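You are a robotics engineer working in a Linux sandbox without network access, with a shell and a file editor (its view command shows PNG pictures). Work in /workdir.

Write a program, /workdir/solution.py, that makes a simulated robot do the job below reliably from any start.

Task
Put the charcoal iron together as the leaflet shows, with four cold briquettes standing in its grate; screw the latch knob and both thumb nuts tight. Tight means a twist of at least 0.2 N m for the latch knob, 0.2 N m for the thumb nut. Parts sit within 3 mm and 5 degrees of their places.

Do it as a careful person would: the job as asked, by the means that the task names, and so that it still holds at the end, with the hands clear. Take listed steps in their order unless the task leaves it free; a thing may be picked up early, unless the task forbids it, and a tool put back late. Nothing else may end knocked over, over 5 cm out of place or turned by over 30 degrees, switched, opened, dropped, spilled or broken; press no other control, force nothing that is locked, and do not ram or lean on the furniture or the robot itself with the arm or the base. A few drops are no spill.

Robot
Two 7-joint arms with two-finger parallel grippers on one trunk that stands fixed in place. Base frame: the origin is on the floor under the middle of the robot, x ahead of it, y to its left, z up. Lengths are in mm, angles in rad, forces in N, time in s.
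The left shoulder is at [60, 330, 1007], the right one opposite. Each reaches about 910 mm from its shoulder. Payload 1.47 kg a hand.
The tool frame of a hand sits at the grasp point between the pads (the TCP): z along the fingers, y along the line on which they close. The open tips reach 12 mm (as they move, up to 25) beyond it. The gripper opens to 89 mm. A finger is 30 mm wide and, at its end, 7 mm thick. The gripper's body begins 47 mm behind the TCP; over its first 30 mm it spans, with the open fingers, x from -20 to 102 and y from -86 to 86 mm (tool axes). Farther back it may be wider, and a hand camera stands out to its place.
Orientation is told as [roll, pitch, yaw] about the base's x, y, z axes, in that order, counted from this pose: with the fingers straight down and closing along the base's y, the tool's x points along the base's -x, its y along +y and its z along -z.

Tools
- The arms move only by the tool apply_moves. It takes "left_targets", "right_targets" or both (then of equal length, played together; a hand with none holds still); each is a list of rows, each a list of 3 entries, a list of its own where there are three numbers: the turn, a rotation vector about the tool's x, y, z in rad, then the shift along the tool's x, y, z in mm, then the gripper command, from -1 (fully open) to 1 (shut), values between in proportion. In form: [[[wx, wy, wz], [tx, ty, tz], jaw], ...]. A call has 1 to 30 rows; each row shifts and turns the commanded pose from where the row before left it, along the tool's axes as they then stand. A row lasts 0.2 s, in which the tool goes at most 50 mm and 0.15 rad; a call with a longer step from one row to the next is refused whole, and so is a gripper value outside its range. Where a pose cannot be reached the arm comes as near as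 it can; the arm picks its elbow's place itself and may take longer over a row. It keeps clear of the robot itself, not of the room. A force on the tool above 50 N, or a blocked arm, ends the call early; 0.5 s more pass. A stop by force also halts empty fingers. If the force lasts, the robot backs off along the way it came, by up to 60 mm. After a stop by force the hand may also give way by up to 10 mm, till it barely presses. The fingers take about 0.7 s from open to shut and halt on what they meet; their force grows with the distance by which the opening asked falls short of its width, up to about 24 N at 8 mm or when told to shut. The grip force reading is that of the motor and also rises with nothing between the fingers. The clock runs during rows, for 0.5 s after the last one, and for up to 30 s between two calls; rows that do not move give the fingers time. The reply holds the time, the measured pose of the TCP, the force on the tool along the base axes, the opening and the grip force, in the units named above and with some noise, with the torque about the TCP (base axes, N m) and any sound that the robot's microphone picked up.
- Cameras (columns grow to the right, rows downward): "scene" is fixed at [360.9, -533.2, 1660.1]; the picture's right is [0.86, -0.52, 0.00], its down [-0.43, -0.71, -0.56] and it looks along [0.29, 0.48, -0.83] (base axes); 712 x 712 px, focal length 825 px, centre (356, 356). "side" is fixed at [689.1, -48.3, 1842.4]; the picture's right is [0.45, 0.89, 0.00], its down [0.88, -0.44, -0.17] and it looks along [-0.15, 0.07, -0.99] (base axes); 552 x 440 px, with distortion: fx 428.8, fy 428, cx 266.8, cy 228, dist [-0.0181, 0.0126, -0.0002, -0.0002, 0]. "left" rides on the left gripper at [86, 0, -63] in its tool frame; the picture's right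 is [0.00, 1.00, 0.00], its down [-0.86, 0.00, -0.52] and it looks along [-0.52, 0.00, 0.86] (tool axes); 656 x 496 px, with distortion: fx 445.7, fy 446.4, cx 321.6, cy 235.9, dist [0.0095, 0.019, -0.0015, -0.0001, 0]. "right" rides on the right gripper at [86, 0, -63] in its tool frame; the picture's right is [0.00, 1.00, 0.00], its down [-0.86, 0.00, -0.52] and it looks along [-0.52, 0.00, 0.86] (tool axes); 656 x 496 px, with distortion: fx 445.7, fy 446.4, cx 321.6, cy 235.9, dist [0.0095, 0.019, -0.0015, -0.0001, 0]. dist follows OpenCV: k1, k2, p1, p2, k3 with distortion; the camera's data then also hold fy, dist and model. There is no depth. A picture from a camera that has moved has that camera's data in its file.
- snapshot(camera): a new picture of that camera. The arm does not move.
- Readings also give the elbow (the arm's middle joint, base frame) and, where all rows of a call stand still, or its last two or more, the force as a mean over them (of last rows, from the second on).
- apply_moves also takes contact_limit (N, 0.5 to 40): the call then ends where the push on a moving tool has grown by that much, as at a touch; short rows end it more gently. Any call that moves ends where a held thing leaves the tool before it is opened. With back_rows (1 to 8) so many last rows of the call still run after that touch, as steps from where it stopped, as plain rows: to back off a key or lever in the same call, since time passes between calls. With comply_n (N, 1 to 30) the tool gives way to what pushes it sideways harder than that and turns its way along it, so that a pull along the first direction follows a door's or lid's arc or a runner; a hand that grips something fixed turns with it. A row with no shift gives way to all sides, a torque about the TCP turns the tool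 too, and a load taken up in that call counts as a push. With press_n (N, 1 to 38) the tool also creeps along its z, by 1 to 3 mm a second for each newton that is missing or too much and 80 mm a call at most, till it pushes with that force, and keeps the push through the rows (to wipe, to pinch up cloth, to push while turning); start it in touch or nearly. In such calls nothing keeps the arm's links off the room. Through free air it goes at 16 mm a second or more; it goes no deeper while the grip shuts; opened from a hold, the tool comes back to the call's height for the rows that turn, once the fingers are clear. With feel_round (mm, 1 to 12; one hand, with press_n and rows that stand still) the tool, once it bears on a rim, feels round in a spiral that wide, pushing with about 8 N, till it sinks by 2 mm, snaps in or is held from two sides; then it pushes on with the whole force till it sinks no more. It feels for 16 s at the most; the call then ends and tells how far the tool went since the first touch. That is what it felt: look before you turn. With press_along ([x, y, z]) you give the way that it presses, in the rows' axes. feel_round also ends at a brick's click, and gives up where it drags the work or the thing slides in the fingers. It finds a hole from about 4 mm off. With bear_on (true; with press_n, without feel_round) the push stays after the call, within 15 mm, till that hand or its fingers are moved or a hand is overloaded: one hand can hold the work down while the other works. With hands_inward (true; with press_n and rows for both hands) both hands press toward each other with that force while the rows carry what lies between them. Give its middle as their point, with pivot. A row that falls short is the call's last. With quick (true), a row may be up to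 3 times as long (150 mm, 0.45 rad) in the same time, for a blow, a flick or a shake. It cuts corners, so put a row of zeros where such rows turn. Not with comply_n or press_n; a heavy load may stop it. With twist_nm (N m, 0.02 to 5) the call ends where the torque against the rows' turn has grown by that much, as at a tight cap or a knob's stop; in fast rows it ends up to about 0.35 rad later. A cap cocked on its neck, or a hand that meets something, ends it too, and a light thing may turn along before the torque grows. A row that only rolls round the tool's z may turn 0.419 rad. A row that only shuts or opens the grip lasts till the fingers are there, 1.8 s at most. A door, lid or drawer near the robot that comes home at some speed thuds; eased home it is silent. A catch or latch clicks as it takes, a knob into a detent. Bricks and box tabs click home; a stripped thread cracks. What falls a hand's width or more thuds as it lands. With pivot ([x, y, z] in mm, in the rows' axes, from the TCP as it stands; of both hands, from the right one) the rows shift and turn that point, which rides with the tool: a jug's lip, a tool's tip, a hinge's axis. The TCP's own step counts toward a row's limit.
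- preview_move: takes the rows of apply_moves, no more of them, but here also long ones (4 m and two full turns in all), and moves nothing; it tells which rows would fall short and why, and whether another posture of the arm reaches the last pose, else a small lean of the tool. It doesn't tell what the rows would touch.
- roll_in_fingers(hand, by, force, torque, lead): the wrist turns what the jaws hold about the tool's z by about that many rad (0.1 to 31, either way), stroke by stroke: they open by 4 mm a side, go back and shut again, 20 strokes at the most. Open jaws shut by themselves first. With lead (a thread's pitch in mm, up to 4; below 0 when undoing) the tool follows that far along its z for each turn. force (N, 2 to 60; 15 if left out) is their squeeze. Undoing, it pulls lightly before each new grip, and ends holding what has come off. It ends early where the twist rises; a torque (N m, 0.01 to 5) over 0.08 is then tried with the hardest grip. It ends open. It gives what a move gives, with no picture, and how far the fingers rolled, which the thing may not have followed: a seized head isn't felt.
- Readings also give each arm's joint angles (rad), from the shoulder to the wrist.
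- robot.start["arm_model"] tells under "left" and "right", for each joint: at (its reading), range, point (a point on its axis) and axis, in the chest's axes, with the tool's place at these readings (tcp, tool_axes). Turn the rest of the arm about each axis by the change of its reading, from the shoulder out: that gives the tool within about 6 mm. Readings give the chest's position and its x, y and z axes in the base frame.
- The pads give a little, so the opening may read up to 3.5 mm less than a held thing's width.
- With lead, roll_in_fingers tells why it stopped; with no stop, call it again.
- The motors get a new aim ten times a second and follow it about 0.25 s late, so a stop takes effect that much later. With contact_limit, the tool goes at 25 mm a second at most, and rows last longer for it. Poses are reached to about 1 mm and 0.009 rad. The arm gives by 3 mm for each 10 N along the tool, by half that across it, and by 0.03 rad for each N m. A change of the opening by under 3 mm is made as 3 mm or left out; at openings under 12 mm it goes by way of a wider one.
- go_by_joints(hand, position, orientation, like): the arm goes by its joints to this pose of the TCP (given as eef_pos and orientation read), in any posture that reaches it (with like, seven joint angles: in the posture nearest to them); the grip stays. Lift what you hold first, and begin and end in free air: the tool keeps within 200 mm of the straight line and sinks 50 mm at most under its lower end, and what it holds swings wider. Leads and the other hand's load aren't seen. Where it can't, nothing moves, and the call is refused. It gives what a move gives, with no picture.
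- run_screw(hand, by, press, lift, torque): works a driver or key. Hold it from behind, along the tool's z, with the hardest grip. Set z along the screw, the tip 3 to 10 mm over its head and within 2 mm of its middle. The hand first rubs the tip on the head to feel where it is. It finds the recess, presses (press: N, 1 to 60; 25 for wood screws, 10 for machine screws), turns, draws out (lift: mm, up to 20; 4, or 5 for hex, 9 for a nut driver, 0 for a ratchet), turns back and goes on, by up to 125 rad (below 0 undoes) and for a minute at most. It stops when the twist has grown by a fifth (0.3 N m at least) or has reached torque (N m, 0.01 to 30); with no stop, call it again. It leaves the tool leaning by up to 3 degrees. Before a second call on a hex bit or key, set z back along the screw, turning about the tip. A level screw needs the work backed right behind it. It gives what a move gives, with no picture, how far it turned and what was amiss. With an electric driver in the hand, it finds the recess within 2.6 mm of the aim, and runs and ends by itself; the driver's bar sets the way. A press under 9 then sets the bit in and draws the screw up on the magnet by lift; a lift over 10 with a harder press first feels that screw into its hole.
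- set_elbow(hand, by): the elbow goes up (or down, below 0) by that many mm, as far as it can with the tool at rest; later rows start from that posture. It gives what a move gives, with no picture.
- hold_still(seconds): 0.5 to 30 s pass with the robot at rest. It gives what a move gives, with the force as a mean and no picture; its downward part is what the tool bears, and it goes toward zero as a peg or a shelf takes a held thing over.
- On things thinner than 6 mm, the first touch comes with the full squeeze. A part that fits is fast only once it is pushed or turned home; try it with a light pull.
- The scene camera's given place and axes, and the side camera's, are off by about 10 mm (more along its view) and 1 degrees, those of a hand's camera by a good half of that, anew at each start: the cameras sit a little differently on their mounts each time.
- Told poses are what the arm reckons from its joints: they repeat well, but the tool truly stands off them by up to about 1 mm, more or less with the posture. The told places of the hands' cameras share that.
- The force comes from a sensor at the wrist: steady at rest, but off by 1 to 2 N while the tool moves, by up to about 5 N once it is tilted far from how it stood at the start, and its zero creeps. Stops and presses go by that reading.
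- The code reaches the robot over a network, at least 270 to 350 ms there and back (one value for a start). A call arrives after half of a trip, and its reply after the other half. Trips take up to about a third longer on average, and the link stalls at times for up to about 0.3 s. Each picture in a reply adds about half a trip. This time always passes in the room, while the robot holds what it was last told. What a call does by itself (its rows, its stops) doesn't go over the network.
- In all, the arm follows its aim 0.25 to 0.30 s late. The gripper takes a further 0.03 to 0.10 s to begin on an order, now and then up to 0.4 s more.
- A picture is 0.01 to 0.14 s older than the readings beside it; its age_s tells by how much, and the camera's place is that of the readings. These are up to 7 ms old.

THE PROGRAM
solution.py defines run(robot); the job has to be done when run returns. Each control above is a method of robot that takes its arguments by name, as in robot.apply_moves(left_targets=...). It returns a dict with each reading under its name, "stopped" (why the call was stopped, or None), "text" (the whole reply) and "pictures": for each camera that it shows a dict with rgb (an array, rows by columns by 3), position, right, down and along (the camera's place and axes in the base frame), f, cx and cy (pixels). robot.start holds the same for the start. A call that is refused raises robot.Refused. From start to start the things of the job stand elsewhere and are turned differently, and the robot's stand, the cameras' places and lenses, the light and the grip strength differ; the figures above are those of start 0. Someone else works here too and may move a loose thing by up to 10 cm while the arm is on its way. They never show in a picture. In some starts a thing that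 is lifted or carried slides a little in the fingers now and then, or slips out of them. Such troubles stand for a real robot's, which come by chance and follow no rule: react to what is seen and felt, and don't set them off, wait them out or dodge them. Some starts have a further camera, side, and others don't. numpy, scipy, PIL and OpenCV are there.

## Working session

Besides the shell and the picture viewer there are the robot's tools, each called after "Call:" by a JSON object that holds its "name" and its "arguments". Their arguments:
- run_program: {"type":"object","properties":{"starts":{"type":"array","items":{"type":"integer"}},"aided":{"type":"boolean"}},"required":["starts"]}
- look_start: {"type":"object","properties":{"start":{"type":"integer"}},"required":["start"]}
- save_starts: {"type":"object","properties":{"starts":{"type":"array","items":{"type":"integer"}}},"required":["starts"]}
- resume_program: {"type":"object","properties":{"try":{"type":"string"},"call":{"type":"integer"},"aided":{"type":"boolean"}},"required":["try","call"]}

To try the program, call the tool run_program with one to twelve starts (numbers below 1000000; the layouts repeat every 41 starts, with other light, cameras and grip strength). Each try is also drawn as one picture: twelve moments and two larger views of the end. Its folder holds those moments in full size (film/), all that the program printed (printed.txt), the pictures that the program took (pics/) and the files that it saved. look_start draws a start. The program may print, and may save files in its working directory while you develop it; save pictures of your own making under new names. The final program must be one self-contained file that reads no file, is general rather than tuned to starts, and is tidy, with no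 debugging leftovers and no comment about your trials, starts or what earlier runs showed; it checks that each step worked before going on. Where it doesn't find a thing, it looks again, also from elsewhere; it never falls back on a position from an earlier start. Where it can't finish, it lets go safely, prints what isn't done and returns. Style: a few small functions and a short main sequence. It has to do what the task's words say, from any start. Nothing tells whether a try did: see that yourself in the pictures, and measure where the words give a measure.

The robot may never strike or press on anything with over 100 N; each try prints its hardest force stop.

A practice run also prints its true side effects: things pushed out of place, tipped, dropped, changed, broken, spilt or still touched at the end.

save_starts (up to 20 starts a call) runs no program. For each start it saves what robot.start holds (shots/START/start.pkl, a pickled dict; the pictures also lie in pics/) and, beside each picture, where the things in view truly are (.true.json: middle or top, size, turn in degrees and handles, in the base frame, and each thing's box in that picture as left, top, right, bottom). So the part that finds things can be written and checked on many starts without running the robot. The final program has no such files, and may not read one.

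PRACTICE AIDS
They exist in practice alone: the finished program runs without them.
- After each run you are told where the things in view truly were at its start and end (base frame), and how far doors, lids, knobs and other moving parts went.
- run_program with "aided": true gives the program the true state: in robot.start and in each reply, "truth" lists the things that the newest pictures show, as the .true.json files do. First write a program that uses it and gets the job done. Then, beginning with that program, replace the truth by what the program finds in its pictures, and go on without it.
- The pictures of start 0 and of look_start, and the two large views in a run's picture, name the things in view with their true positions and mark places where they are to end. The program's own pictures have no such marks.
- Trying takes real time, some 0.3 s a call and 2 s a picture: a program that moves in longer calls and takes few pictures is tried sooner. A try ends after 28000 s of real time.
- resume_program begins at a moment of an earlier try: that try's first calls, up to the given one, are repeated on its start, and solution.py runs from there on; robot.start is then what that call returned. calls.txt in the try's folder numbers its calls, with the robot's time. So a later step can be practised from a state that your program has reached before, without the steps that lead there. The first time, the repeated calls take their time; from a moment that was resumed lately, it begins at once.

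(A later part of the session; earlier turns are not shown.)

```bash
cd /workdir; wc -l dev/src/*.py; cat dev/src/5_arm.py
```

```text
  171 dev/src/1_geometry.py
  164 dev/src/2_models.py
  198 dev/src/3_vision.py
  138 dev/src/4_finding.py
  217 dev/src/5_arm.py
  144 dev/src/6_planning.py
  149 dev/src/7_bench.py
  269 dev/src/8_steps.py
 1450 total
# ---------------------------------------------------------------- the arms

FULL_WIDTH = 88.8
DOWNWARD = spun("y", 180)
STILL = [0, 0, 0]


def hand_pose(yaw, tilt=0.0):
    """The tool turned about the vertical, then tilted so that its camera rises."""
    return spun("z", yaw) @ DOWNWARD @ spun("y", tilt)


def headroom(tools, points, room):
    """How far the tool must rise from each pose to be clear of everything around."""
    return np.maximum(50, 15 - room.gaps(tools, points, 20))


class Arm:
    """An arm with its calibration. The robot's own poses are called told, all others are true."""

    def __init__(self, robot, name):
        self.robot, self.name = robot, name
        model = robot.start["arm_model"][name]
        chest = frame(robot.start["chest axes"], robot.start["chest position"])
        self.pivots, self.axes = moved(chest, np.array(model["point"])), np.array(model["axis"]) @ chest[:3, :3].T
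        self.axes /= norm(self.axes, axis=1, keepdims=True)
        self.zero, self.zero_tool = np.array(model["at"]), chest @ frame(model["tool_axes"], model["tcp"])
        self.low, self.high = np.array(model["range"]).T
        self.side = np.sign(self.pivots[0, 1])
        self.calibration, self.cast = np.zeros(12), None
        self.load = self.grasp = self.origin = None
        self.read(robot.start)
        self.aim, self.opening = self.told, self.width

    def chain(self, joints):
        """For rows of joint angles: the tool's pose, and each joint's pivot and axis."""
        joints = np.atleast_2d(joints)
        link, pivots, axes = np.tile(np.eye(4), (len(joints), 1, 1)), [], []
        for angle, pivot, axis in zip((joints - self.zero).T[..., None, None], self.pivots, self.axes):
            pivots.append(link[:, :3, :3] @ pivot + link[:, :3, 3])
            axes.append(link[:, :3, :3] @ axis)
            cross = np.cross(np.eye(3), axis)
            link[:, :3, :3] = link[:, :3, :3] @ (np.eye(3) + np.sin(angle) * cross + (1 - np.cos(angle)) * cross @ cross)
            link[:, :3, 3] = pivots[-1] - link[:, :3, :3] @ pivot
        return link @ self.zero_tool, np.stack(pivots, 1), np.stack(axes, 1)

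    def correction(self, joints):
        """What makes a told pose true, given the calibrated offsets of the first six joints."""
        told, true = self.chain([joints, joints + np.r_[self.calibration[6:], 0]])[0]
        return true @ inv(told)

    def camera(self):
        return CAMERA @ pose(self.calibration[:3], self.calibration[3:6])

    def solve(self, targets, joints, rounds=14):
        """Joint angles for the targets near the given ones, and how awkward they are (inf: out of reach)."""
        joints = np.array(np.broadcast_to(joints, (len(targets), 7)))
        for remaining in range(rounds, 0, -1):
            tools, pivots, axes = self.chain(joints)
            turns = Rotation.from_matrix(targets[:, :3, :3] @ tools[:, :3, :3].transpose(0, 2, 1)).as_rotvec()
            error = np.c_[(targets - tools)[:, :3, 3] / 300, turns][..., None]
            columns = np.concatenate([np.cross(axes, tools[:, None, :3, 3] - pivots) / 300, axes], 2)
            rows = columns.transpose(0, 2, 1)
            cramped = np.maximum(self.low + 0.45 - joints, 0) - np.maximum(joints - self.high + 0.45, 0)
            step = (cramped - 0.2 * joints * (0, 0, 1, 0, 1, 0, 0))[..., None] * (remaining > 5)
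            step = (step + columns @ np.linalg.solve(rows @ columns + 1e-3 * np.eye(6), error - rows @ step))[..., 0]
            joints += step / np.maximum(1, np.abs(step).max(1, keepdims=True) / 0.6)
            joints = np.clip(joints, self.low + 0.12, self.high - 0.12)
        twist = np.abs(joints[:, [2, 4]])
        cost = twist.sum(1) + 4 * ramp(joints[:, 3], 1.0, 0.55) + 2 * ramp(np.abs(joints[:, 6]), 2.4, 3)
        fine = (300 * norm(error, axis=(1, 2)) < 1.5) & (joints[:, 3] > 0.55) & (twist < 1.3).all(1)
        return joints, np.where(fine, cost, np.inf)

    def postures(self, targets, room):
        """The easiest posture for each target that keeps the forearm off the room, and its cost."""
        away = targets[:, :3, 3] - 245 * targets[:, :3, 2] - self.pivots[0]
        seeds = np.tile([0, 0.2, 0, 1.7, 0, 1.3, 0], (3, len(targets), 1))
        seeds[..., 0] = np.arctan2(away[:, 1], away[:, 0]) * self.axes[0, 2]
        seeds[..., 6] = [[-2], [0], [2]]
        joints, cost = self.solve(np.tile(targets, (3, 1, 1)), seeds.reshape(-1, 7), 22)
        pivots = self.chain(joints)[1]
        forearm = np.linspace(pivots[:, 3], pivots[:, 4], 8)
        cost[(forearm[..., 2] - room.height(forearm, 50)).min(0) < 70] = np.inf
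        best = cost.reshape(3, -1).argmin(0) * len(targets) + np.arange(len(targets))
        return joints[best], cost[best]

    def effort(self, tools, heights, room):
        """How awkward it is to reach each pose and to rise from it by its height."""
        joints, cost = self.postures(tools, room)
        raised = tools.copy()
        raised[:, 2, 3] += heights
        return np.maximum(cost, self.solve(raised, joints)[1])

    def read(self, reply):
        turn = Rotation.from_euler("xyz", reply[f"{self.name}_orientation"]).as_rotvec()
        self.told = pose(reply[f"{self.name}_eef_pos"], turn) @ DOWNWARD
        self.joints, self.width = np.array(reply[f"{self.name}_joint angles"]), reply[f"{self.name}_width"]
        self.force, self.torque = np.array(reply[f"{self.name}_ft_force"]), np.array(reply[f"{self.name}_torque"])

    def tool(self):
        return self.correction(self.joints) @ self.told

    def aimed(self):
        return self.correction(self.joints) @ self.aim

    def finish(self, reply, aim):
        """Takes in a reply. Tells whether the call ran to its end and reached its aim."""
        self.read(reply)
        miss = np.inf if reply["stopped"] else norm(vector(inv(aim) @ self.told) * (1, 1, 1, 60, 60, 60))
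        self.aim = aim if miss < 1.6 else self.told
        if self.load and self.width < GRIPS[self.load.kind][0] - 6:
            raise Setback(f"the {self.load.kind} slipped out")
        return miss < 5

    def play(self, steps, **options):
        """Runs rows given as (step of the tool, opening)."""
        for first in range(0, len(steps), 30):
            aim, rows = self.aim, []
            for step, self.opening in steps[first:first + 30]:
                aim, change = aim @ step, vector(step)
                rows.append([change[3:].tolist(), change[:3].tolist(), max(-1.0, 1 - 2 * self.opening / FULL_WIDTH)])
            if not self.finish(self.robot.apply_moves(**{f"{self.name}_targets": rows}, **options), aim):
                return False
        return True

    def steps_to(self, target, stride=30):
        told = inv(self.correction(self.solve(target[None], self.joints, 4)[0][0])) @ target
        change = vector(inv(self.aim) @ told)
        turn = 0.4 if norm(change[3:5]) < 1e-3 and norm(change[:3]) < 1e-3 else 0.14
        count = int(max(norm(change[:3]) / stride, norm(change[3:]) / turn)) + 1
        way = [pose(*np.split(change * k / count, 2)) for k in range(count + 1)]
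        return [(inv(a) @ b, self.opening) for a, b in zip(way, way[1:])]

    def move(self, target, stride=30, **options):
        return self.play(self.steps_to(target, stride), **options)

    def press(self, seconds, **options):
        """Pushes straight down by feel."""
        self.play([(np.eye(4), self.opening)] * round(5 * seconds), press_along=(-self.told[2, :3]).tolist(), **options)
        self.aim = self.told

    def grip(self, width):
        self.play([(np.eye(4), width)] * 2)

    def outline(self):
        """Points on the hand and on what it holds, in the tool frame."""
        points = hand_points(round(max(self.width, self.opening)))
        return np.r_[points, moved(inv(self.grasp), self.load.shape.edges["point"])] if self.load else points

    def raised(self, joints, height):
        """A posture that much higher, drawn in toward the shoulder as far as the reach demands."""
        tool = self.chain(joints)[0][0]
        inward = (self.pivots[0] - tool[:3, 3]) * (1, 1, 0)
        targets = [pose(inward / norm(inward) * pull + (0, 0, height)) @ tool for pull in (0, 25, 50, 90, 140)]
        found, cost = self.solve(np.array(targets), joints)
        return found[cost.argmin()] if np.isfinite(cost.min()) else joints

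    def travel(self, target, joints, room):
        """Goes by the joints to a pose, as low as the things on the way allow."""
        for height in (0, 40, 90, 160, 240):
            corners = [self.raised(end, height) for end in (self.joints, joints) if height]
            way = [self.joints, *corners, joints]
            tools = self.chain(np.concatenate([np.linspace(a, b, 25) for a, b in zip(way, way[1:])]))[0]
            gaps = room.gaps(tools, self.outline(), 20)
            if gaps.min() >= min(15, gaps[0] - 2, gaps[-1] - 2):
                for corner in corners:
                    self.swing(corner)
                return self.swing(joints, inv(self.correction(joints)) @ target)
        raise Setback(f"the {self.name} arm has no free way")

    def swing(self, joints, told=None, longest=2.0):
        """Follows the straight line in joint space, in pieces that the robot accepts."""
        if np.abs(joints - self.joints).max() > longest:
            self.swing((joints + self.joints) / 2, None, longest)
            return self.swing(joints, told, longest)
        told = self.chain(joints)[0][0] if told is None else told
        angles = Rotation.from_matrix((told @ DOWNWARD)[:3, :3]).as_euler("xyz")
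        try:
            reply = self.robot.go_by_joints(hand=self.name, position=told[:3, 3].tolist(),
                                            orientation=angles.tolist(), like=joints.tolist())
        except self.robot.Refused as refusal:
            span = np.abs(joints - self.joints).max()
            if span < 0.3:
                raise Setback(f"the {self.name} arm was refused a move: {refusal}") from None
            return self.swing(joints, told, 0.8 * span)
        if not self.finish(reply, told):
            raise Setback(f"the {self.name} arm did not arrive: {reply['stopped']}")

    def visit(self, target, room):
        joints, cost = self.postures(target[None], room)
        if np.isinf(cost[0]):
            raise Setback(f"the {self.name} arm cannot reach its aim")
        self.travel(target, joints[0], room)

    def hover(self, tool, room):
        """Goes to where a straight way down leads to the pose."""
        self.visit(at(z=headroom(tool, self.outline(), room)[0]) @ tool, room)

    def withdraw(self, room):
        self.move(at(z=headroom(self.tool(), self.outline(), room)[0]) @ self.aimed(), stride=12)

    def snap(self):
        self.read(self.robot.hold_still(seconds=0.5))
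        return View(self, self.robot.snapshot(camera=self.name)["pictures"][self.name])

    def viewpoint(self, point, yaw, tilt, distance, room):
        """The free and reachable way to look at a point that comes nearest to the one asked for."""
        changes = list(itertools.product((0, 20, -20, 45, -45, 80, -80, 130, -130), (0, 15, -15, 30), (0, 50, 100)))
        cameras = [hand_pose(yaw + turn, tilt + tip_up) @ CAMERA for turn, tip_up, _ in changes]
        for camera, (_, _, further) in zip(cameras, changes):
            camera[:3, 3] = point - (distance + further) * camera[:3, 2]
        tools = np.array(cameras) @ inv(CAMERA)
        joints, cost = self.postures(tools, room)
        cost += np.abs(changes) @ (1 / 25, 1 / 15, 1 / 40) + np.where(room.gaps(tools, self.outline(), 20) < 20, np.inf, 0)
        return cost.min(), tools[cost.argmin()], joints[cost.argmin()]
```

```bash
cd /workdir; cat dev/src/8_steps.py
```

```text
# ---------------------------------------------------------------- handling the parts

Step = namedtuple("Step", "kind host seat entry thread")
STEPS = [Step("grate", "body", at(-19, 0, 12), RIM - 15, 0),
         *[Step("briquette", "grate", at(x, 0, 8), 5, 0) for x in RINGS],
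         Step("lid", "body", at(z=RIM), 15, 0),
         Step("knob", "lid", at(NOSE_STUD, 0, LID_THICKNESS), 5, 7),
         Step("shield", "lid", at(np.mean(LID_STUDS), 0, 16), STUD_TOP - 16, 0),
         *[Step("pillar", "lid", at(x, 0, 19), STUD_TOP - 19, 0) for x in LID_STUDS],
         Step("handle", "lid", at(np.mean(LID_STUDS), 0, 64), STUD_TOP - 64, 0),
         *[Step("nut", "lid", at(x, 0, 86), 5, 7) for x in LID_STUDS]]
PITCH, TIGHT = 1.25, 0.2


def seat_of(bench, step, raised=0):
    return bench.named(step.host)[0].pose @ step.seat @ at(z=raised)


def check_load(arm):
    """Fits how the part sits between the fingers. Gives the view, in a list; an empty one if nothing fits."""
    part, view = arm.load, arm.snap()
    place, pinch = view.tool @ inv(arm.grasp), view.tool @ at(z=tip(arm.width) - 5)
    slides = [(place, (1, 1, 0.8), 0)] + [(pinch @ at(x, 0, z) @ spun("y", turn) @ inv(pinch) @ place, (3, 3, 5), 0.06)
                                          for x, z, turn in itertools.product((0, 5, -5), (0, 6), (0, 12, -12))]
    rated = []
    for guess, (across, along, turn), doubt in slides:
        spread = np.r_[across, 0.4, along, np.radians([0.5, turn, 0.8])]
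        guess = fit(part.shape, guess, [view], [], (20, 14, 9, 6, 4, 3), spread, view.tool)
        rated.append((support(part.shape, guess, [view], []) - doubt, guess))
    quality, part.pose = max(rated, key=lambda pair: pair[0])
    if quality < 0.22:
        return []
    arm.grasp = inv(part.pose) @ view.tool
    return [view]


def pick(bench, part, hop):
    """Takes a part, after a close look at it."""
    arm, grasp, part.pose = hop.arm, hop.grasp, hop.source
    bench.use(arm)
    arm.grip(opening(part.kind))
    arm.hover(part.pose @ grasp, bench.room())
    tilt = 0.2 if lean(part.pose) % 90 < 1 or lean(part.pose) % 90 > 89 else 3
    place, quality = bench.refit(part, [arm.snap()], spreads(3, 0.4, tilt, 4), widely=True)
    if quality < 0.33 or norm(moved(place, part.shape.middle) - part.middle()) > 4:
        bench.search(part)
        raise Setback(f"the {part.kind} has moved")
    part.pose, tool = place, place @ grasp
    arm.move(at(z=arm.tool()[2, 3] - tool[2, 3] - 10) @ tool)
    if not arm.move(tool, stride=5, contact_limit=6) and arm.tool()[2, 3] > tool[2, 3] + 2:
        raise Setback(f"the fingers met something above the {part.kind}")
    arm.grip(0)
    if not -4 < arm.width - GRIPS[part.kind][0] < 2.5:
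        raise Setback(f"the {part.kind} is not rightly between the fingers")
    bench.things.remove(part)
    arm.load, arm.grasp, arm.origin = part, grasp, part.pose
    arm.withdraw(bench.room())
    check_load(arm)


def carry(bench, arm, targets, extra=0):
    """Brings the load over the handiest of some poses, and gives that one."""
    room = bench.room()
    costs = options([arm], arm.load.kind, targets, arm.grasp[None], room, 0).ravel() + extra
    if np.isinf(costs.min()):
        raise Setback(f"the {arm.load.kind} cannot be set down as it is held")
    arm.hover(targets[costs.argmin()] @ arm.grasp, room)
    return targets[costs.argmin()]


def lower(arm, target, entry):
    """Lowers the load into a seat that begins so far above the target. Tells whether it went home."""
    def height():
        return (arm.tool() @ inv(arm.grasp))[2, 3] - target[2, 3]

    arm.move(at(z=entry + 6) @ target @ arm.grasp, stride=15)
    arm.move(at(z=max(entry - 9, -2.5)) @ target @ arm.grasp, stride=3, contact_limit=4)
    if height() > max(entry - 5, 1.8):
        arm.press(0.8, press_n=6, feel_round=4)
    if entry > 8 and height() < entry - 2:
        for _ in range(3):
            if height() > 1.5:
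                arm.press(min(1.5 + height() / 14, 6), press_n=6, comply_n=2)
    return height() < 2.4


def release(bench, arm):
    part, arm.load = arm.load, None
    part.pose = arm.tool() @ inv(arm.grasp)
    arm.grip(GRIPS[part.kind][0] + PLAY - 3)
    bench.things.append(part)
    arm.withdraw(bench.room())
    return part


def set_down(bench, arm, targets, extra=0):
    """Puts the load on the board or the table, and looks how it has come to rest."""
    target = carry(bench, arm, targets, extra)
    doubt = 3 if check_load(arm) else 20
    arm.move(at(z=doubt + 3) @ target @ arm.grasp, stride=15)
    arm.move(at(z=-doubt) @ target @ arm.grasp, stride=3, contact_limit=3)
    part = release(bench, arm)
    views = bench.look_around(part.middle(), 240, bench.room(), 2)
    place, quality = bench.refit(part, views, spreads(5, 2, 6, 10), widely=True)
    if quality < SURE:
        return bench.search(part)
    part.pose = settled(part.kind, place, views, screens_for(bench.things, part), bench.room(part))


def fetch(bench, step):
    """Picks a loose part for a step, by way of the board if it has to be turned or handed over. Gives the arm."""
    for _ in range(4):
        if step.kind in bench.missing():
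            bench.complete([])
        seats = alike(step.kind, seat_of(bench, step, step.thread))
        parts = [(part, bench.room(part)) for part in bench.named(step.kind) if part.loose]
        hops = [(best_hop(bench.arms, step.kind, part.pose, seats, room), part, True) for part, room in parts]
        if min(hop.cost for hop, *_ in hops) > 16:
            hops += [(detour(bench.arms, part, seats, bench.named("board")[0].pose, room), part, False) for part, room in parts]
        hop, part, direct = min(hops, key=lambda option: option[0].cost)
        if not hop.arm:
            break
        pick(bench, part, hop)
        if direct:
            return hop.arm
        set_down(bench, hop.arm, alike(step.kind, hop.target))
    raise Setback(f"there is no way to bring the {step.kind} to its seat")


def insert(bench, arm, step):
    """Puts the load in its seat and lets go."""
    host, = bench.named(step.host)
    target = carry(bench, arm, alike(step.kind, seat_of(bench, step, step.thread)))
    for _ in range(3):
        views = check_load(arm)
        if not views:
            raise Setback(f"the {step.kind} has shifted in the fingers")
        seen = bench.refit(host, views, spreads(0.7, 0.4, 0.05, 0.2), screens_for([arm.load]))[0]
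        if lower(arm, at(*(seen @ inv(host.pose) @ target - target)[:2, 3]) @ target, step.entry):
            return release(bench, arm)
        arm.withdraw(bench.room())
    raise Setback(f"the {step.kind} does not go into its seat")


def sits(bench, part, step, raised=0):
    """Looks at a part from two sides, and tells whether it is in its seat, or so far above it."""
    like = alike(part.kind, seat_of(bench, step, raised))
    turn = inv(seat_of(bench, step, raised)) @ like[np.argmax(like[:, :3, 0] @ part.pose[:3, 0])]
    part.pose = seat_of(bench, step, raised) @ turn
    views = bench.look_around(part.middle(), 220 + part.shape.radius / 2, bench.room(), 2)
    expected = part.pose = bench.sight_iron(views) @ seat_of(bench, step, raised) @ turn
    seen, quality = bench.refit(part, views, spreads(2, 2, 3, 2))
    error = vector(inv(expected) @ seen) * (1, 1, 1, 1, 1, part.kind not in ROUND_PARTS)
    part.pose = seat_of(bench, step, raised) @ turn @ pose((*error[:2], 0), (0, 0, error[5]))
    return quality > 0.25 and norm(error[:3]) < 3 and np.degrees(norm(error[3:])) < 5


def regrip(arm, tool, kind):
    """Opens, rolls back to a pose and shuts again."""
    roll = np.degrees(vector(inv(arm.aimed()) @ tool)[5])
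    back = [(np.eye(4), opening(kind))] + [(spun("z", roll / 8), opening(kind))] * 8
    shift = inv(arm.aimed() @ spun("z", roll)) @ tool
    arm.play(back + [(shift, opening(kind)), (np.eye(4), opening(kind)), (np.eye(4), 0)])
    if abs(arm.width - GRIPS[kind][0]) > 4:
        raise Setback(f"the {kind} is not between the fingers")


def greatest_twist(arm):
    """Turns on in small steps, until the twist is well above the one asked for."""
    start, twist = arm.torque[2], 0
    for _ in range(14):
        arm.play([(spun("z", 1.5), 0)])
        twist = max(twist, arm.torque[2] - start)
        if twist > 1.5 * TIGHT:
            break
    return twist


def screw(bench, part, step):
    """Turns a part down its stud, stroke by stroke, until it is tight."""
    width, _, height = GRIPS[part.kind]
    tool = at(*part.pose[:2, 3], seat_of(bench, step)[2, 3] + height - 2.5) @ DOWNWARD @ at(z=-tip(width))
    arm, tool, half = stroke_window(bench.arms, part.kind, tool, bench.room(part))
    bench.use(arm)
    arm.grip(opening(part.kind))
    arm.hover(tool, bench.room())
    place, quality = bench.refit(part, [arm.snap()], spreads(1, 0.4, 0.1, 1))
    tool = at(*(place - part.pose)[:2, 3] * (quality > 0.4)) @ tool
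    if not arm.move(tool, stride=5, contact_limit=6):
        raise Setback(f"the fingers met something beside the {part.kind}")
    free, stiff, tight = arm.force, False, False
    for _ in range(int(9 * 180 / half) + 4):
        regrip(arm, tool @ spun("z", -half), part.kind)
        across = arm.told[:3, 1]
        tool = at(*np.clip(0.08 * (arm.force - free) @ across, -0.6, 0.6) * across) @ tool
        tight = stiff and greatest_twist(arm) > 1.15 * TIGHT
        if tight:
            break
        stiff = not arm.move(tool @ at(z=PITCH * half / 180) @ spun("z", half), twist_nm=0.16)
    arm.grip(opening(part.kind))
    arm.withdraw(bench.room())
    if not (tight and sits(bench, part, step)):
        raise Setback(f"the {part.kind} is not screwed home")


def recover(bench):
    """After a setback: puts back what is held, frees the hand and finds what was lost."""
    arm = bench.active
    part = arm.load
    if part and arm.width < GRIPS[part.kind][0] - 6:
        arm.load, part.pose = None, at(*arm.tool()[:2, 3], arm.origin[2, 3]) @ pose(turn=vector(arm.origin)[3:])
        arm.withdraw(bench.room())
        return bench.search(part)
    if not part and arm.opening == 0:
        arm.grip(arm.width + PLAY)
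    arm.withdraw(bench.room())
    if part:
        spots = free_spots(bench.named("board")[0].pose, part.shape.radius, bench.room())[:5]
        places = [alike(part.kind, arm.origin)] + [standing_at(spot) for spot in spots]
        places += [lying_at(spot, part.kind) for spot in spots if part.kind in ROUND_PARTS]
        extra = [0 if part.kind not in ROUND_PARTS else 20] + [10] * len(spots) + [15] * len(spots)
        set_down(bench, arm, np.concatenate(places), np.concatenate([[cost] * len(some) for cost, some in zip(extra, places)]))


def carry_out(bench, step):
    """Does one step of the leaflet, trying again after setbacks. Tells whether it is done."""
    part = None
    for attempt in range(12):
        try:
            if attempt:
                recover(bench)
            if part not in bench.things:
                part = insert(bench, fetch(bench, step), step)
                if not sits(bench, part, step, step.thread):
                    bench.search(part)
                    raise Setback(f"the {step.kind} is not in its seat")
            if step.thread:
                screw(bench, part, step)
            part.loose = False
            return True
        except Setback as setback:
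            print(f"Setback: {setback}.")
    return False


def clear_hands(bench):
    """Puts down whatever is still held, and moves both arms away."""
    for _ in range(3):
        try:
            if bench.active.load or bench.active.opening == 0:
                recover(bench)
            for arm in bench.arms:
                bench.park(arm)
            return
        except Setback as setback:
            print(f"Setback: {setback}.")


def run(robot):
    bench, remaining = Bench(robot), list(STEPS)
    try:
        bench.survey()
        while remaining and carry_out(bench, remaining[0]):
            remaining.pop(0)
    except Setback as setback:
        print(f"Setback: {setback}.")
    clear_hands(bench)
    print(f"Not done: {', '.join(step.kind for step in remaining)}." if remaining else "The iron is put together.")
```

```bash
cd /workdir; cat dev/src/1_geometry.py dev/src/2_models.py
```

```text
"""Assembles the charcoal iron in the order of its leaflet.

Poses are 4 x 4 matrices in the base frame, lengths are in mm. Every part has a model made of
convex solids, which is fitted to the edges in the hand cameras' pictures and also serves to
plan grasps and paths that touch nothing else.
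"""
import itertools
from collections import namedtuple
from functools import lru_cache

import cv2
import numpy as np
from numpy.linalg import inv, norm
from scipy.interpolate import CubicSpline
from scipy.spatial import ConvexHull
from scipy.spatial.transform import Rotation


class Setback(Exception):
    """A step did not work and may be tried again."""


# ---------------------------------------------------------------- geometry

def pose(shift=(0, 0, 0), turn=(0, 0, 0)):
    matrix = np.eye(4)
    matrix[:3, :3] = Rotation.from_rotvec(turn).as_matrix()
    matrix[:3, 3] = shift
    return matrix


def frame(axes, origin):
    return pose(origin, Rotation.from_matrix(np.transpose(axes)).as_rotvec())


def at(x=0.0, y=0.0, z=0.0):
    return pose((x, y, z))


def spun(axis, degrees):
    return pose(turn=np.eye(3)["xyz".index(axis)] * np.radians(degrees))


def vector(matrix):
    """Shift and rotation vector of a pose."""
    return np.r_[matrix[:3, 3], Rotation.from_matrix(matrix[:3, :3]).as_rotvec()]


def moved(matrix, points):
    return points @ matrix[:3, :3].T + matrix[:3, 3]


def lean(matrix):
    """Degrees between a pose's z axis and the vertical."""
    return np.degrees(np.arccos(np.clip(matrix[2, 2], -1, 1)))


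def heading(matrix):
    return np.degrees(np.arctan2(matrix[1, 0], matrix[0, 0]))


def ramp(value, low, high):
    return np.clip((value - low) / (high - low), 0, 1)


def circle(radius, x=0.0, y=0.0, corners=24):
    angle = np.arange(corners) * 2 * np.pi / corners
    return np.c_[x + radius * np.cos(angle), y + radius * np.sin(angle)]


def prism(outline, bottom, top):
    return np.array([(x, y, z) for x, y in outline for z in (bottom, top)])


def box(x0, x1, y0, y1, z0, z1):
    return np.array(list(itertools.product((x0, x1), (y0, y1), (z0, z1))), float)


def lathe(profile, x=0.0):
    return np.array([(*point, z) for radius, z in profile for point in circle(radius, x)])


def rounded(length, width, radius):
    return np.concatenate([circle(radius, a * (length / 2 - radius), b * (width / 2 - radius))
                           for a in (1, -1) for b in (1, -1)])


def boat(stations, half_widths):
    x = np.linspace(stations[0], stations[-1], 20)
    y = CubicSpline(stations, half_widths)(x)
    return np.r_[np.c_[x, y], np.c_[x, -y]]


def skin(corners, spacing):
    """Points about that far apart on the surface of a convex solid."""
    points = []
    for triangle in corners[ConvexHull(corners).simplices]:
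        steps = int(2 * np.ptp(triangle, axis=0).max() / spacing) + 1
        a, b = np.tril_indices(steps + 1)
        points.append(np.c_[steps - a, a - b, b] / steps @ triangle)
    points = np.concatenate(points)
    return np.r_[corners, points[np.unique(np.round(points / spacing), axis=0, return_index=True)[1]]]


BRASS, DARK, BROWN, STEEL, WOOD, PAPER = range(6)
EDGE = np.dtype([("point", float, 3), ("along", float, 3), ("faces", float, (2, 3)),
                 ("length", float), ("colour", int), ("solid", int)])


class Shape:
    """Convex solids as (colour, corners), with round holes as (radius, x, y, z, facing)."""

    def __init__(self, solids, holes=(), spacing=3.0):
        hulls = [ConvexHull(corners) for _, corners in solids]
        planes = [np.unique(hull.equations.round(4), axis=0) for hull in hulls]
        self.planes = np.concatenate(planes)
        self.first = np.cumsum([0] + [len(p) for p in planes[:-1]])
        self.colours = np.array([colour for colour, _ in solids])
        self.solids = [hull.points[hull.vertices] for hull in hulls]
        self.corners = np.concatenate(self.solids)
        self.middle = (self.corners.min(0) + self.corners.max(0)) / 2
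        self.radius = norm(self.corners - self.middle, axis=1).max()
        edges = np.array([(*edge, self.colours[k], k) for k, hull in enumerate(hulls)
                          for edge in self._hull_edges(hull, spacing)], EDGE)
        rims = [((x + radius * c, y + radius * s, z), (-s, c, 0), [(0, 0, facing)] * 2, radius / 2, 0, -1)
                for radius, x, y, z, facing in holes for c, s in circle(1, corners=12)]
        self.edges = np.r_[edges[~self._seams(edges)], np.array(rims, EDGE)]

    @staticmethod
    def _hull_edges(hull, spacing):
        for face, neighbours in enumerate(hull.neighbors):
            for k, other in enumerate(neighbours):
                normals = hull.equations[[face, other], :3]
                if other > face and normals[0] @ normals[1] < 0.99999:
                    a, b = hull.points[np.delete(hull.simplices[face], k)]
                    length = norm(b - a)
                    count = max(1, round(length / spacing))
                    for i in range(count):
                        yield a + (b - a) * (i + 0.5) / count, (b - a) / length, normals, length / count

    def _seams(self, edges):
        """Which edges only mark where one solid runs on into another."""
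        across = edges["faces"][:, 0] - edges["faces"][:, 1]
        across *= 0.3 / norm(across, axis=1, keepdims=True)
        inside = edges["point"] - 0.05 * edges["faces"].sum(1)
        foreign = np.arange(len(self.first)) != edges["solid"][:, None]
        return (((self.gaps(inside + across) < 0) | (self.gaps(inside - across) < 0)) & foreign).any(1)

    def gaps(self, points):
        """How far each point lies outside each solid, below 0 when inside."""
        return np.maximum.reduceat(points @ self.planes[:, :3].T + self.planes[:, 3], self.first, 1)

    def entries(self, eye, points, swell=-0.03):
        """Where the ray from the eye (0) to each point (1) enters each solid; inf for a miss."""
        near = self.planes[:, :3] @ eye + self.planes[:, 3] - swell
        far = points @ self.planes[:, :3].T + self.planes[:, 3] - swell
        crossing = near / (near - far + 1e-12)
        enter = np.maximum.reduceat(np.where(far < near, crossing, 0), self.first, 1)
        leave = np.minimum.reduceat(np.where(far < near, 9, crossing), self.first, 1)
        return np.where(enter < leave, enter, np.inf)

    def seen_from(self, eye):
        """The edges that show from a point, and which of them are outlines."""
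        edges = self.edges
        front = np.einsum("nij,nj->ni", edges["faces"], eye - edges["point"]) > 0
        sharp = (edges["faces"][:, 0] * edges["faces"][:, 1]).sum(1) < 0.75
        outline = front[:, 0] != front[:, 1]
        shown = outline | (front[:, 0] & (sharp | (edges["solid"] < 0)))
        shown[shown] = self.entries(eye, edges["point"][shown]).min(1) > 0.997
        return edges[shown], outline[shown]

# ---------------------------------------------------------------- the parts and the hand

CAMERA = pose((86.7, -0.7, -62.8), np.radians((-24.42, -24.42, 87.53)))
TABLE, BOARD_THICKNESS = 740.0, 12.0
RIM, LID_THICKNESS = 70.0, 3.0
NOSE_STUD, REAR_PIN, LID_STUDS, STUD_TOP = 89.0, -119.9, (-95.5, 34.5), 98.0
RINGS = (-74.2, -38.2, 33.8, 69.8)


def stud(x, radius, bottom, top):
    return lathe([(radius, bottom), (radius, top - 1), (radius - 1, top)], x)


def board_shape():
    pegs = [lathe([(4, 0), (4, 12)]) + (x, -118, 0) for x in (-125, -65)]
    rails = [box(x - 5, x + 5, 22, 68, 0, 9) for x in (242, 338)]
    return Shape([(WOOD, box(-430, 430, -160, 160, -BOARD_THICKNESS, 0))] + [(BROWN, rest) for rest in pegs + rails], spacing=8)


def body_shape():
    stations = (-126.6, -50, 0, 50, 90, 123.7)
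    widths = np.array((58.8, 62.8, 58.5, 44.1, 24.3, 1.9))
    width = CubicSpline(stations, widths)

    def wall(profile, side):
        return np.array([(x, side * (width(x) - inset), z) for x, z in profile for inset in (0, 5.55)])

    def block(*ends):
        return np.array([(x, side * width(x), z) for x in ends for side in (1, -1) for z in (8, RIM)])

    teeth = -99.5 + 16 * np.arange(11)
    profiles = [[(x - 8, 8), (x + 8, 8), (x - 8, 61), (x + 8, 61), (x - 2.25, RIM), (x + 2.25, RIM)] for x in teeth]
    profiles += [[(-114.1, 8), (-114.1, RIM), (-107.5, 8), (-107.5, 61)],
                 [(68.5, 8), (68.5, 61), (74.25, RIM), (90, RIM), (90, 8)], [(90, 8), (90, RIM), (106.5, 8), (106.5, RIM)]]
    brass = [prism(boat((-127.7, *stations[1:-1], 124.5), widths + 1), 0, 10), block(-126.6, -114.1),
             block(106.5, 123.7), stud(NOSE_STUD, 4, 8, 85), stud(REAR_PIN, 3, RIM, 80)]
    return Shape([(BRASS, solid) for solid in brass + [wall(p, side) for p in profiles for side in (1, -1)]])


def lid_shape():
    plate = prism(boat((-127.1, -50, 0, 50, 90, 127.6), (60.4, 64, 59.8, 45.9, 26.5, 1.4)), 0, LID_THICKNESS)
    bead = prism(boat((-124.2, -50, 0, 50, 90, 121.4), (56.4, 60, 55.8, 41.9, 22.5, 0.3)), LID_THICKNESS, 3.3)
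    solids = [(BRASS, plate), (BRASS, bead), (BRASS, lathe([(12, 3), (12, 16)], np.mean(LID_STUDS)))]
    for x in LID_STUDS:
        solids += [(BRASS, lathe([(8, 3), (8, 16)], x)), (STEEL, stud(x, 4, 16, STUD_TOP))]
    return Shape(solids, [(4.6, NOSE_STUD, 0, 3.4, 1), (3.8, REAR_PIN, 0, 3.4, 1)])


def grate_shape():
    plate = prism(boat((-93.4, -30, 20, 60, 93.5), (53.3, 55.6, 51.2, 40, 24.5)), 3, 8)
    solids = [plate, box(-13.7, 9.3, -5.7, 5.7, 8, 45.3)] + [lathe([(17, 8), (17, 13)], x) for x in RINGS]
    vents = [(4.9, -80.2 + 19 * k, side * (36 if k < 7 else 31), 8, 1) for k in range(8) for side in (1, -1)]
    return Shape([(DARK, solid) for solid in solids], vents + [(15.6, x, 0, 13, 1) for x in RINGS])


def bar_shape(colour, length, width, corner, height):
    return Shape([(colour, prism(rounded(length, width, corner), 0, height))],
                 [(4.55, x, 0, z, facing) for x in (-65, 65) for z, facing in ((0, -1), (height, 1))])


def turned_shape(sections, bore, *ends):
    return Shape([(colour, lathe(profile)) for colour, profile in sections],
                 [(bore, 0, 0, z, 1 if z else -1) for z in ends], spacing=2.5)


SHAPES = {
    "board": board_shape(),
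    "leaflet": Shape([(PAPER, moved(at(z=9.5) @ spun("x", -31), box(-210, 210, 0, 1, 0, 297)))], spacing=8),
    "body": body_shape(),
    "lid": lid_shape(),
    "grate": grate_shape(),
    "shield": bar_shape(STEEL, 160, 50, 18, 3),
    "handle": bar_shape(BROWN, 164, 28, 12, 22),
    "briquette": turned_shape([(DARK, [(12.6, 0), (13.6, 0.9), (14, 2), (14, 38), (13.6, 39.1), (12.6, 40)])], 3.5, 0, 40),
    "knob": turned_shape([(BRASS, [(8.6, 0), (8.6, 11.7), (4.7, 18)]),
                          (BROWN, [(4.7, 18), (13.8, 21), (13.8, 33), (4.7, 37)])], 4.2, 0),
    "pillar": turned_shape([(BRASS, [(9.9, 0), (9.9, 4.7), (7.8, 7.5)]), (BRASS, [(7.8, 37.5), (9.9, 40.3), (9.9, 45)]),
                            (BRASS, [(7.8, 7.5), (9.3, 15), (10, 22.5), (9.3, 30), (7.8, 37.5)])], 4.1, 0, 45),
    "nut": turned_shape([(BRASS, [(7, 0), (7, 4.5)]), (BRASS, [(13.5, 4.5), (13.5, 14)])], 3.8, 0, 14),
}


def tip(width):
    """How far the finger tips reach beyond the TCP."""
    return np.sqrt(55 ** 2 - (width / 2 - 8.5) ** 2) - 29.7


def finger_solids(width):
    out, back = 55 - 0.15 * width, -63 - 0.16 * width
    linkage = [(x, y, z) for x in (-12, 12) for y, z in ((3, -37), (18, -37), (out, back), (out, -85), (0, -85))]
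    solids = [box(-15.5, 15.5, 0, 7.5, -40, 0), box(-8, 8, 0, 14, -45, -12), np.array(linkage)]
    return [(solid + (0, width / 2, tip(width))) * (1, side, 1) for solid in solids for side in (1, -1)]


@lru_cache(None)
def fingers(width):
    return Shape([(DARK, solid) for solid in finger_solids(width)], spacing=50)


@lru_cache(None)
def hand_points(width):
    """Points all over the hand, its camera and the wrist, in the tool frame."""
    palm = np.r_[box(-24, 24, -50, 50, -50, -45), box(-37, 37, -50, 50, -150, -145)]
    camera = np.r_[moved(CAMERA, box(-13, 13, -9, 17, -30, -4)), box(30, 40, -10, 10, -128, -116)]
    solids = finger_solids(width) + [camera, box(-59, -30, -25, 25, -118, -81), palm, lathe([(42, -270), (42, -150)])]
    spacings = [3.5] * 4 + [6] * 4 + [8, 20]
    return np.concatenate([skin(*pair) for pair in zip(solids, spacings)]).astype(np.float32)


class Thing:
    """A part, or another thing on the table, and where it is taken to be."""

    def __init__(self, kind, place):
        self.kind, self.shape, self.pose = kind, SHAPES[kind], place
        self.loose = kind not in ("board", "leaflet", "body")
        self._drawn = None, None

    def middle(self):
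        return moved(self.pose, self.shape.middle)

    def tops(self):
        """The cells of a room that the thing covers, and its height in each."""
        if self._drawn[0] is not self.pose:
            cells = Room.cells(moved(self.pose, self.shape.corners))
            window = tuple(slice(axis.min(), axis.max() + 2) for axis in cells)
            x, y = np.mgrid[window]
            ground = moved(inv(self.pose), np.c_[x.ravel(), y.ravel(), 0 * x.ravel()] + Room.CORNER)
            eye = moved(inv(self.pose), self.middle() * (1, 1, 0) + (0, 0, 1e6))
            depths = [self.shape.entries(eye, part, 0).min(1) for part in np.array_split(ground, 20)]
            self._drawn = self.pose, (window, 1e6 * (1 - np.concatenate(depths).reshape(x.shape)))
        return self._drawn[1]


class Room:
    """How high the table and the things on it stand, millimetre by millimetre."""
    CORNER, SIZE = np.array([0, -900, 0]), (1300, 1800)

    def __init__(self, table, things):
        self.table = table
        self.heights = {0: np.full(self.SIZE, table, np.float32)}
        for thing in things:
            window, tops = thing.tops()
            self.heights[0][window] = np.maximum(self.heights[0][window], tops[:self.SIZE[0] - window[0].start])

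    @classmethod
    def cells(cls, points):
        return tuple(np.clip((points[..., k] - (cls.CORNER[k] - 0.5)).astype(np.int32), 0, cls.SIZE[k] - 2) for k in (0, 1))

    def height(self, points, margin=0):
        """The greatest height within a margin of each point."""
        if margin not in self.heights:
            disc = cv2.getStructuringElement(cv2.MORPH_ELLIPSE, (5, 5))
            self.heights[margin] = cv2.dilate(self.heights[0], disc, iterations=margin // 2)
        return self.heights[margin][self.cells(points)]

    def gaps(self, poses, points, margin):
        """For each pose, how far its points could sink before one comes within the margin of something."""
        gaps = []
        for some in np.array_split(np.asarray(poses, np.float32).reshape(-1, 4, 4), np.size(poses) // 3200 + 1):
            placed = points.astype(np.float32) @ some[:, :3, :3].transpose(0, 2, 1) + some[:, None, :3, 3]
            gaps.append((placed[..., 2] - self.height(placed, margin)).min(1))
        return np.concatenate(gaps)
```

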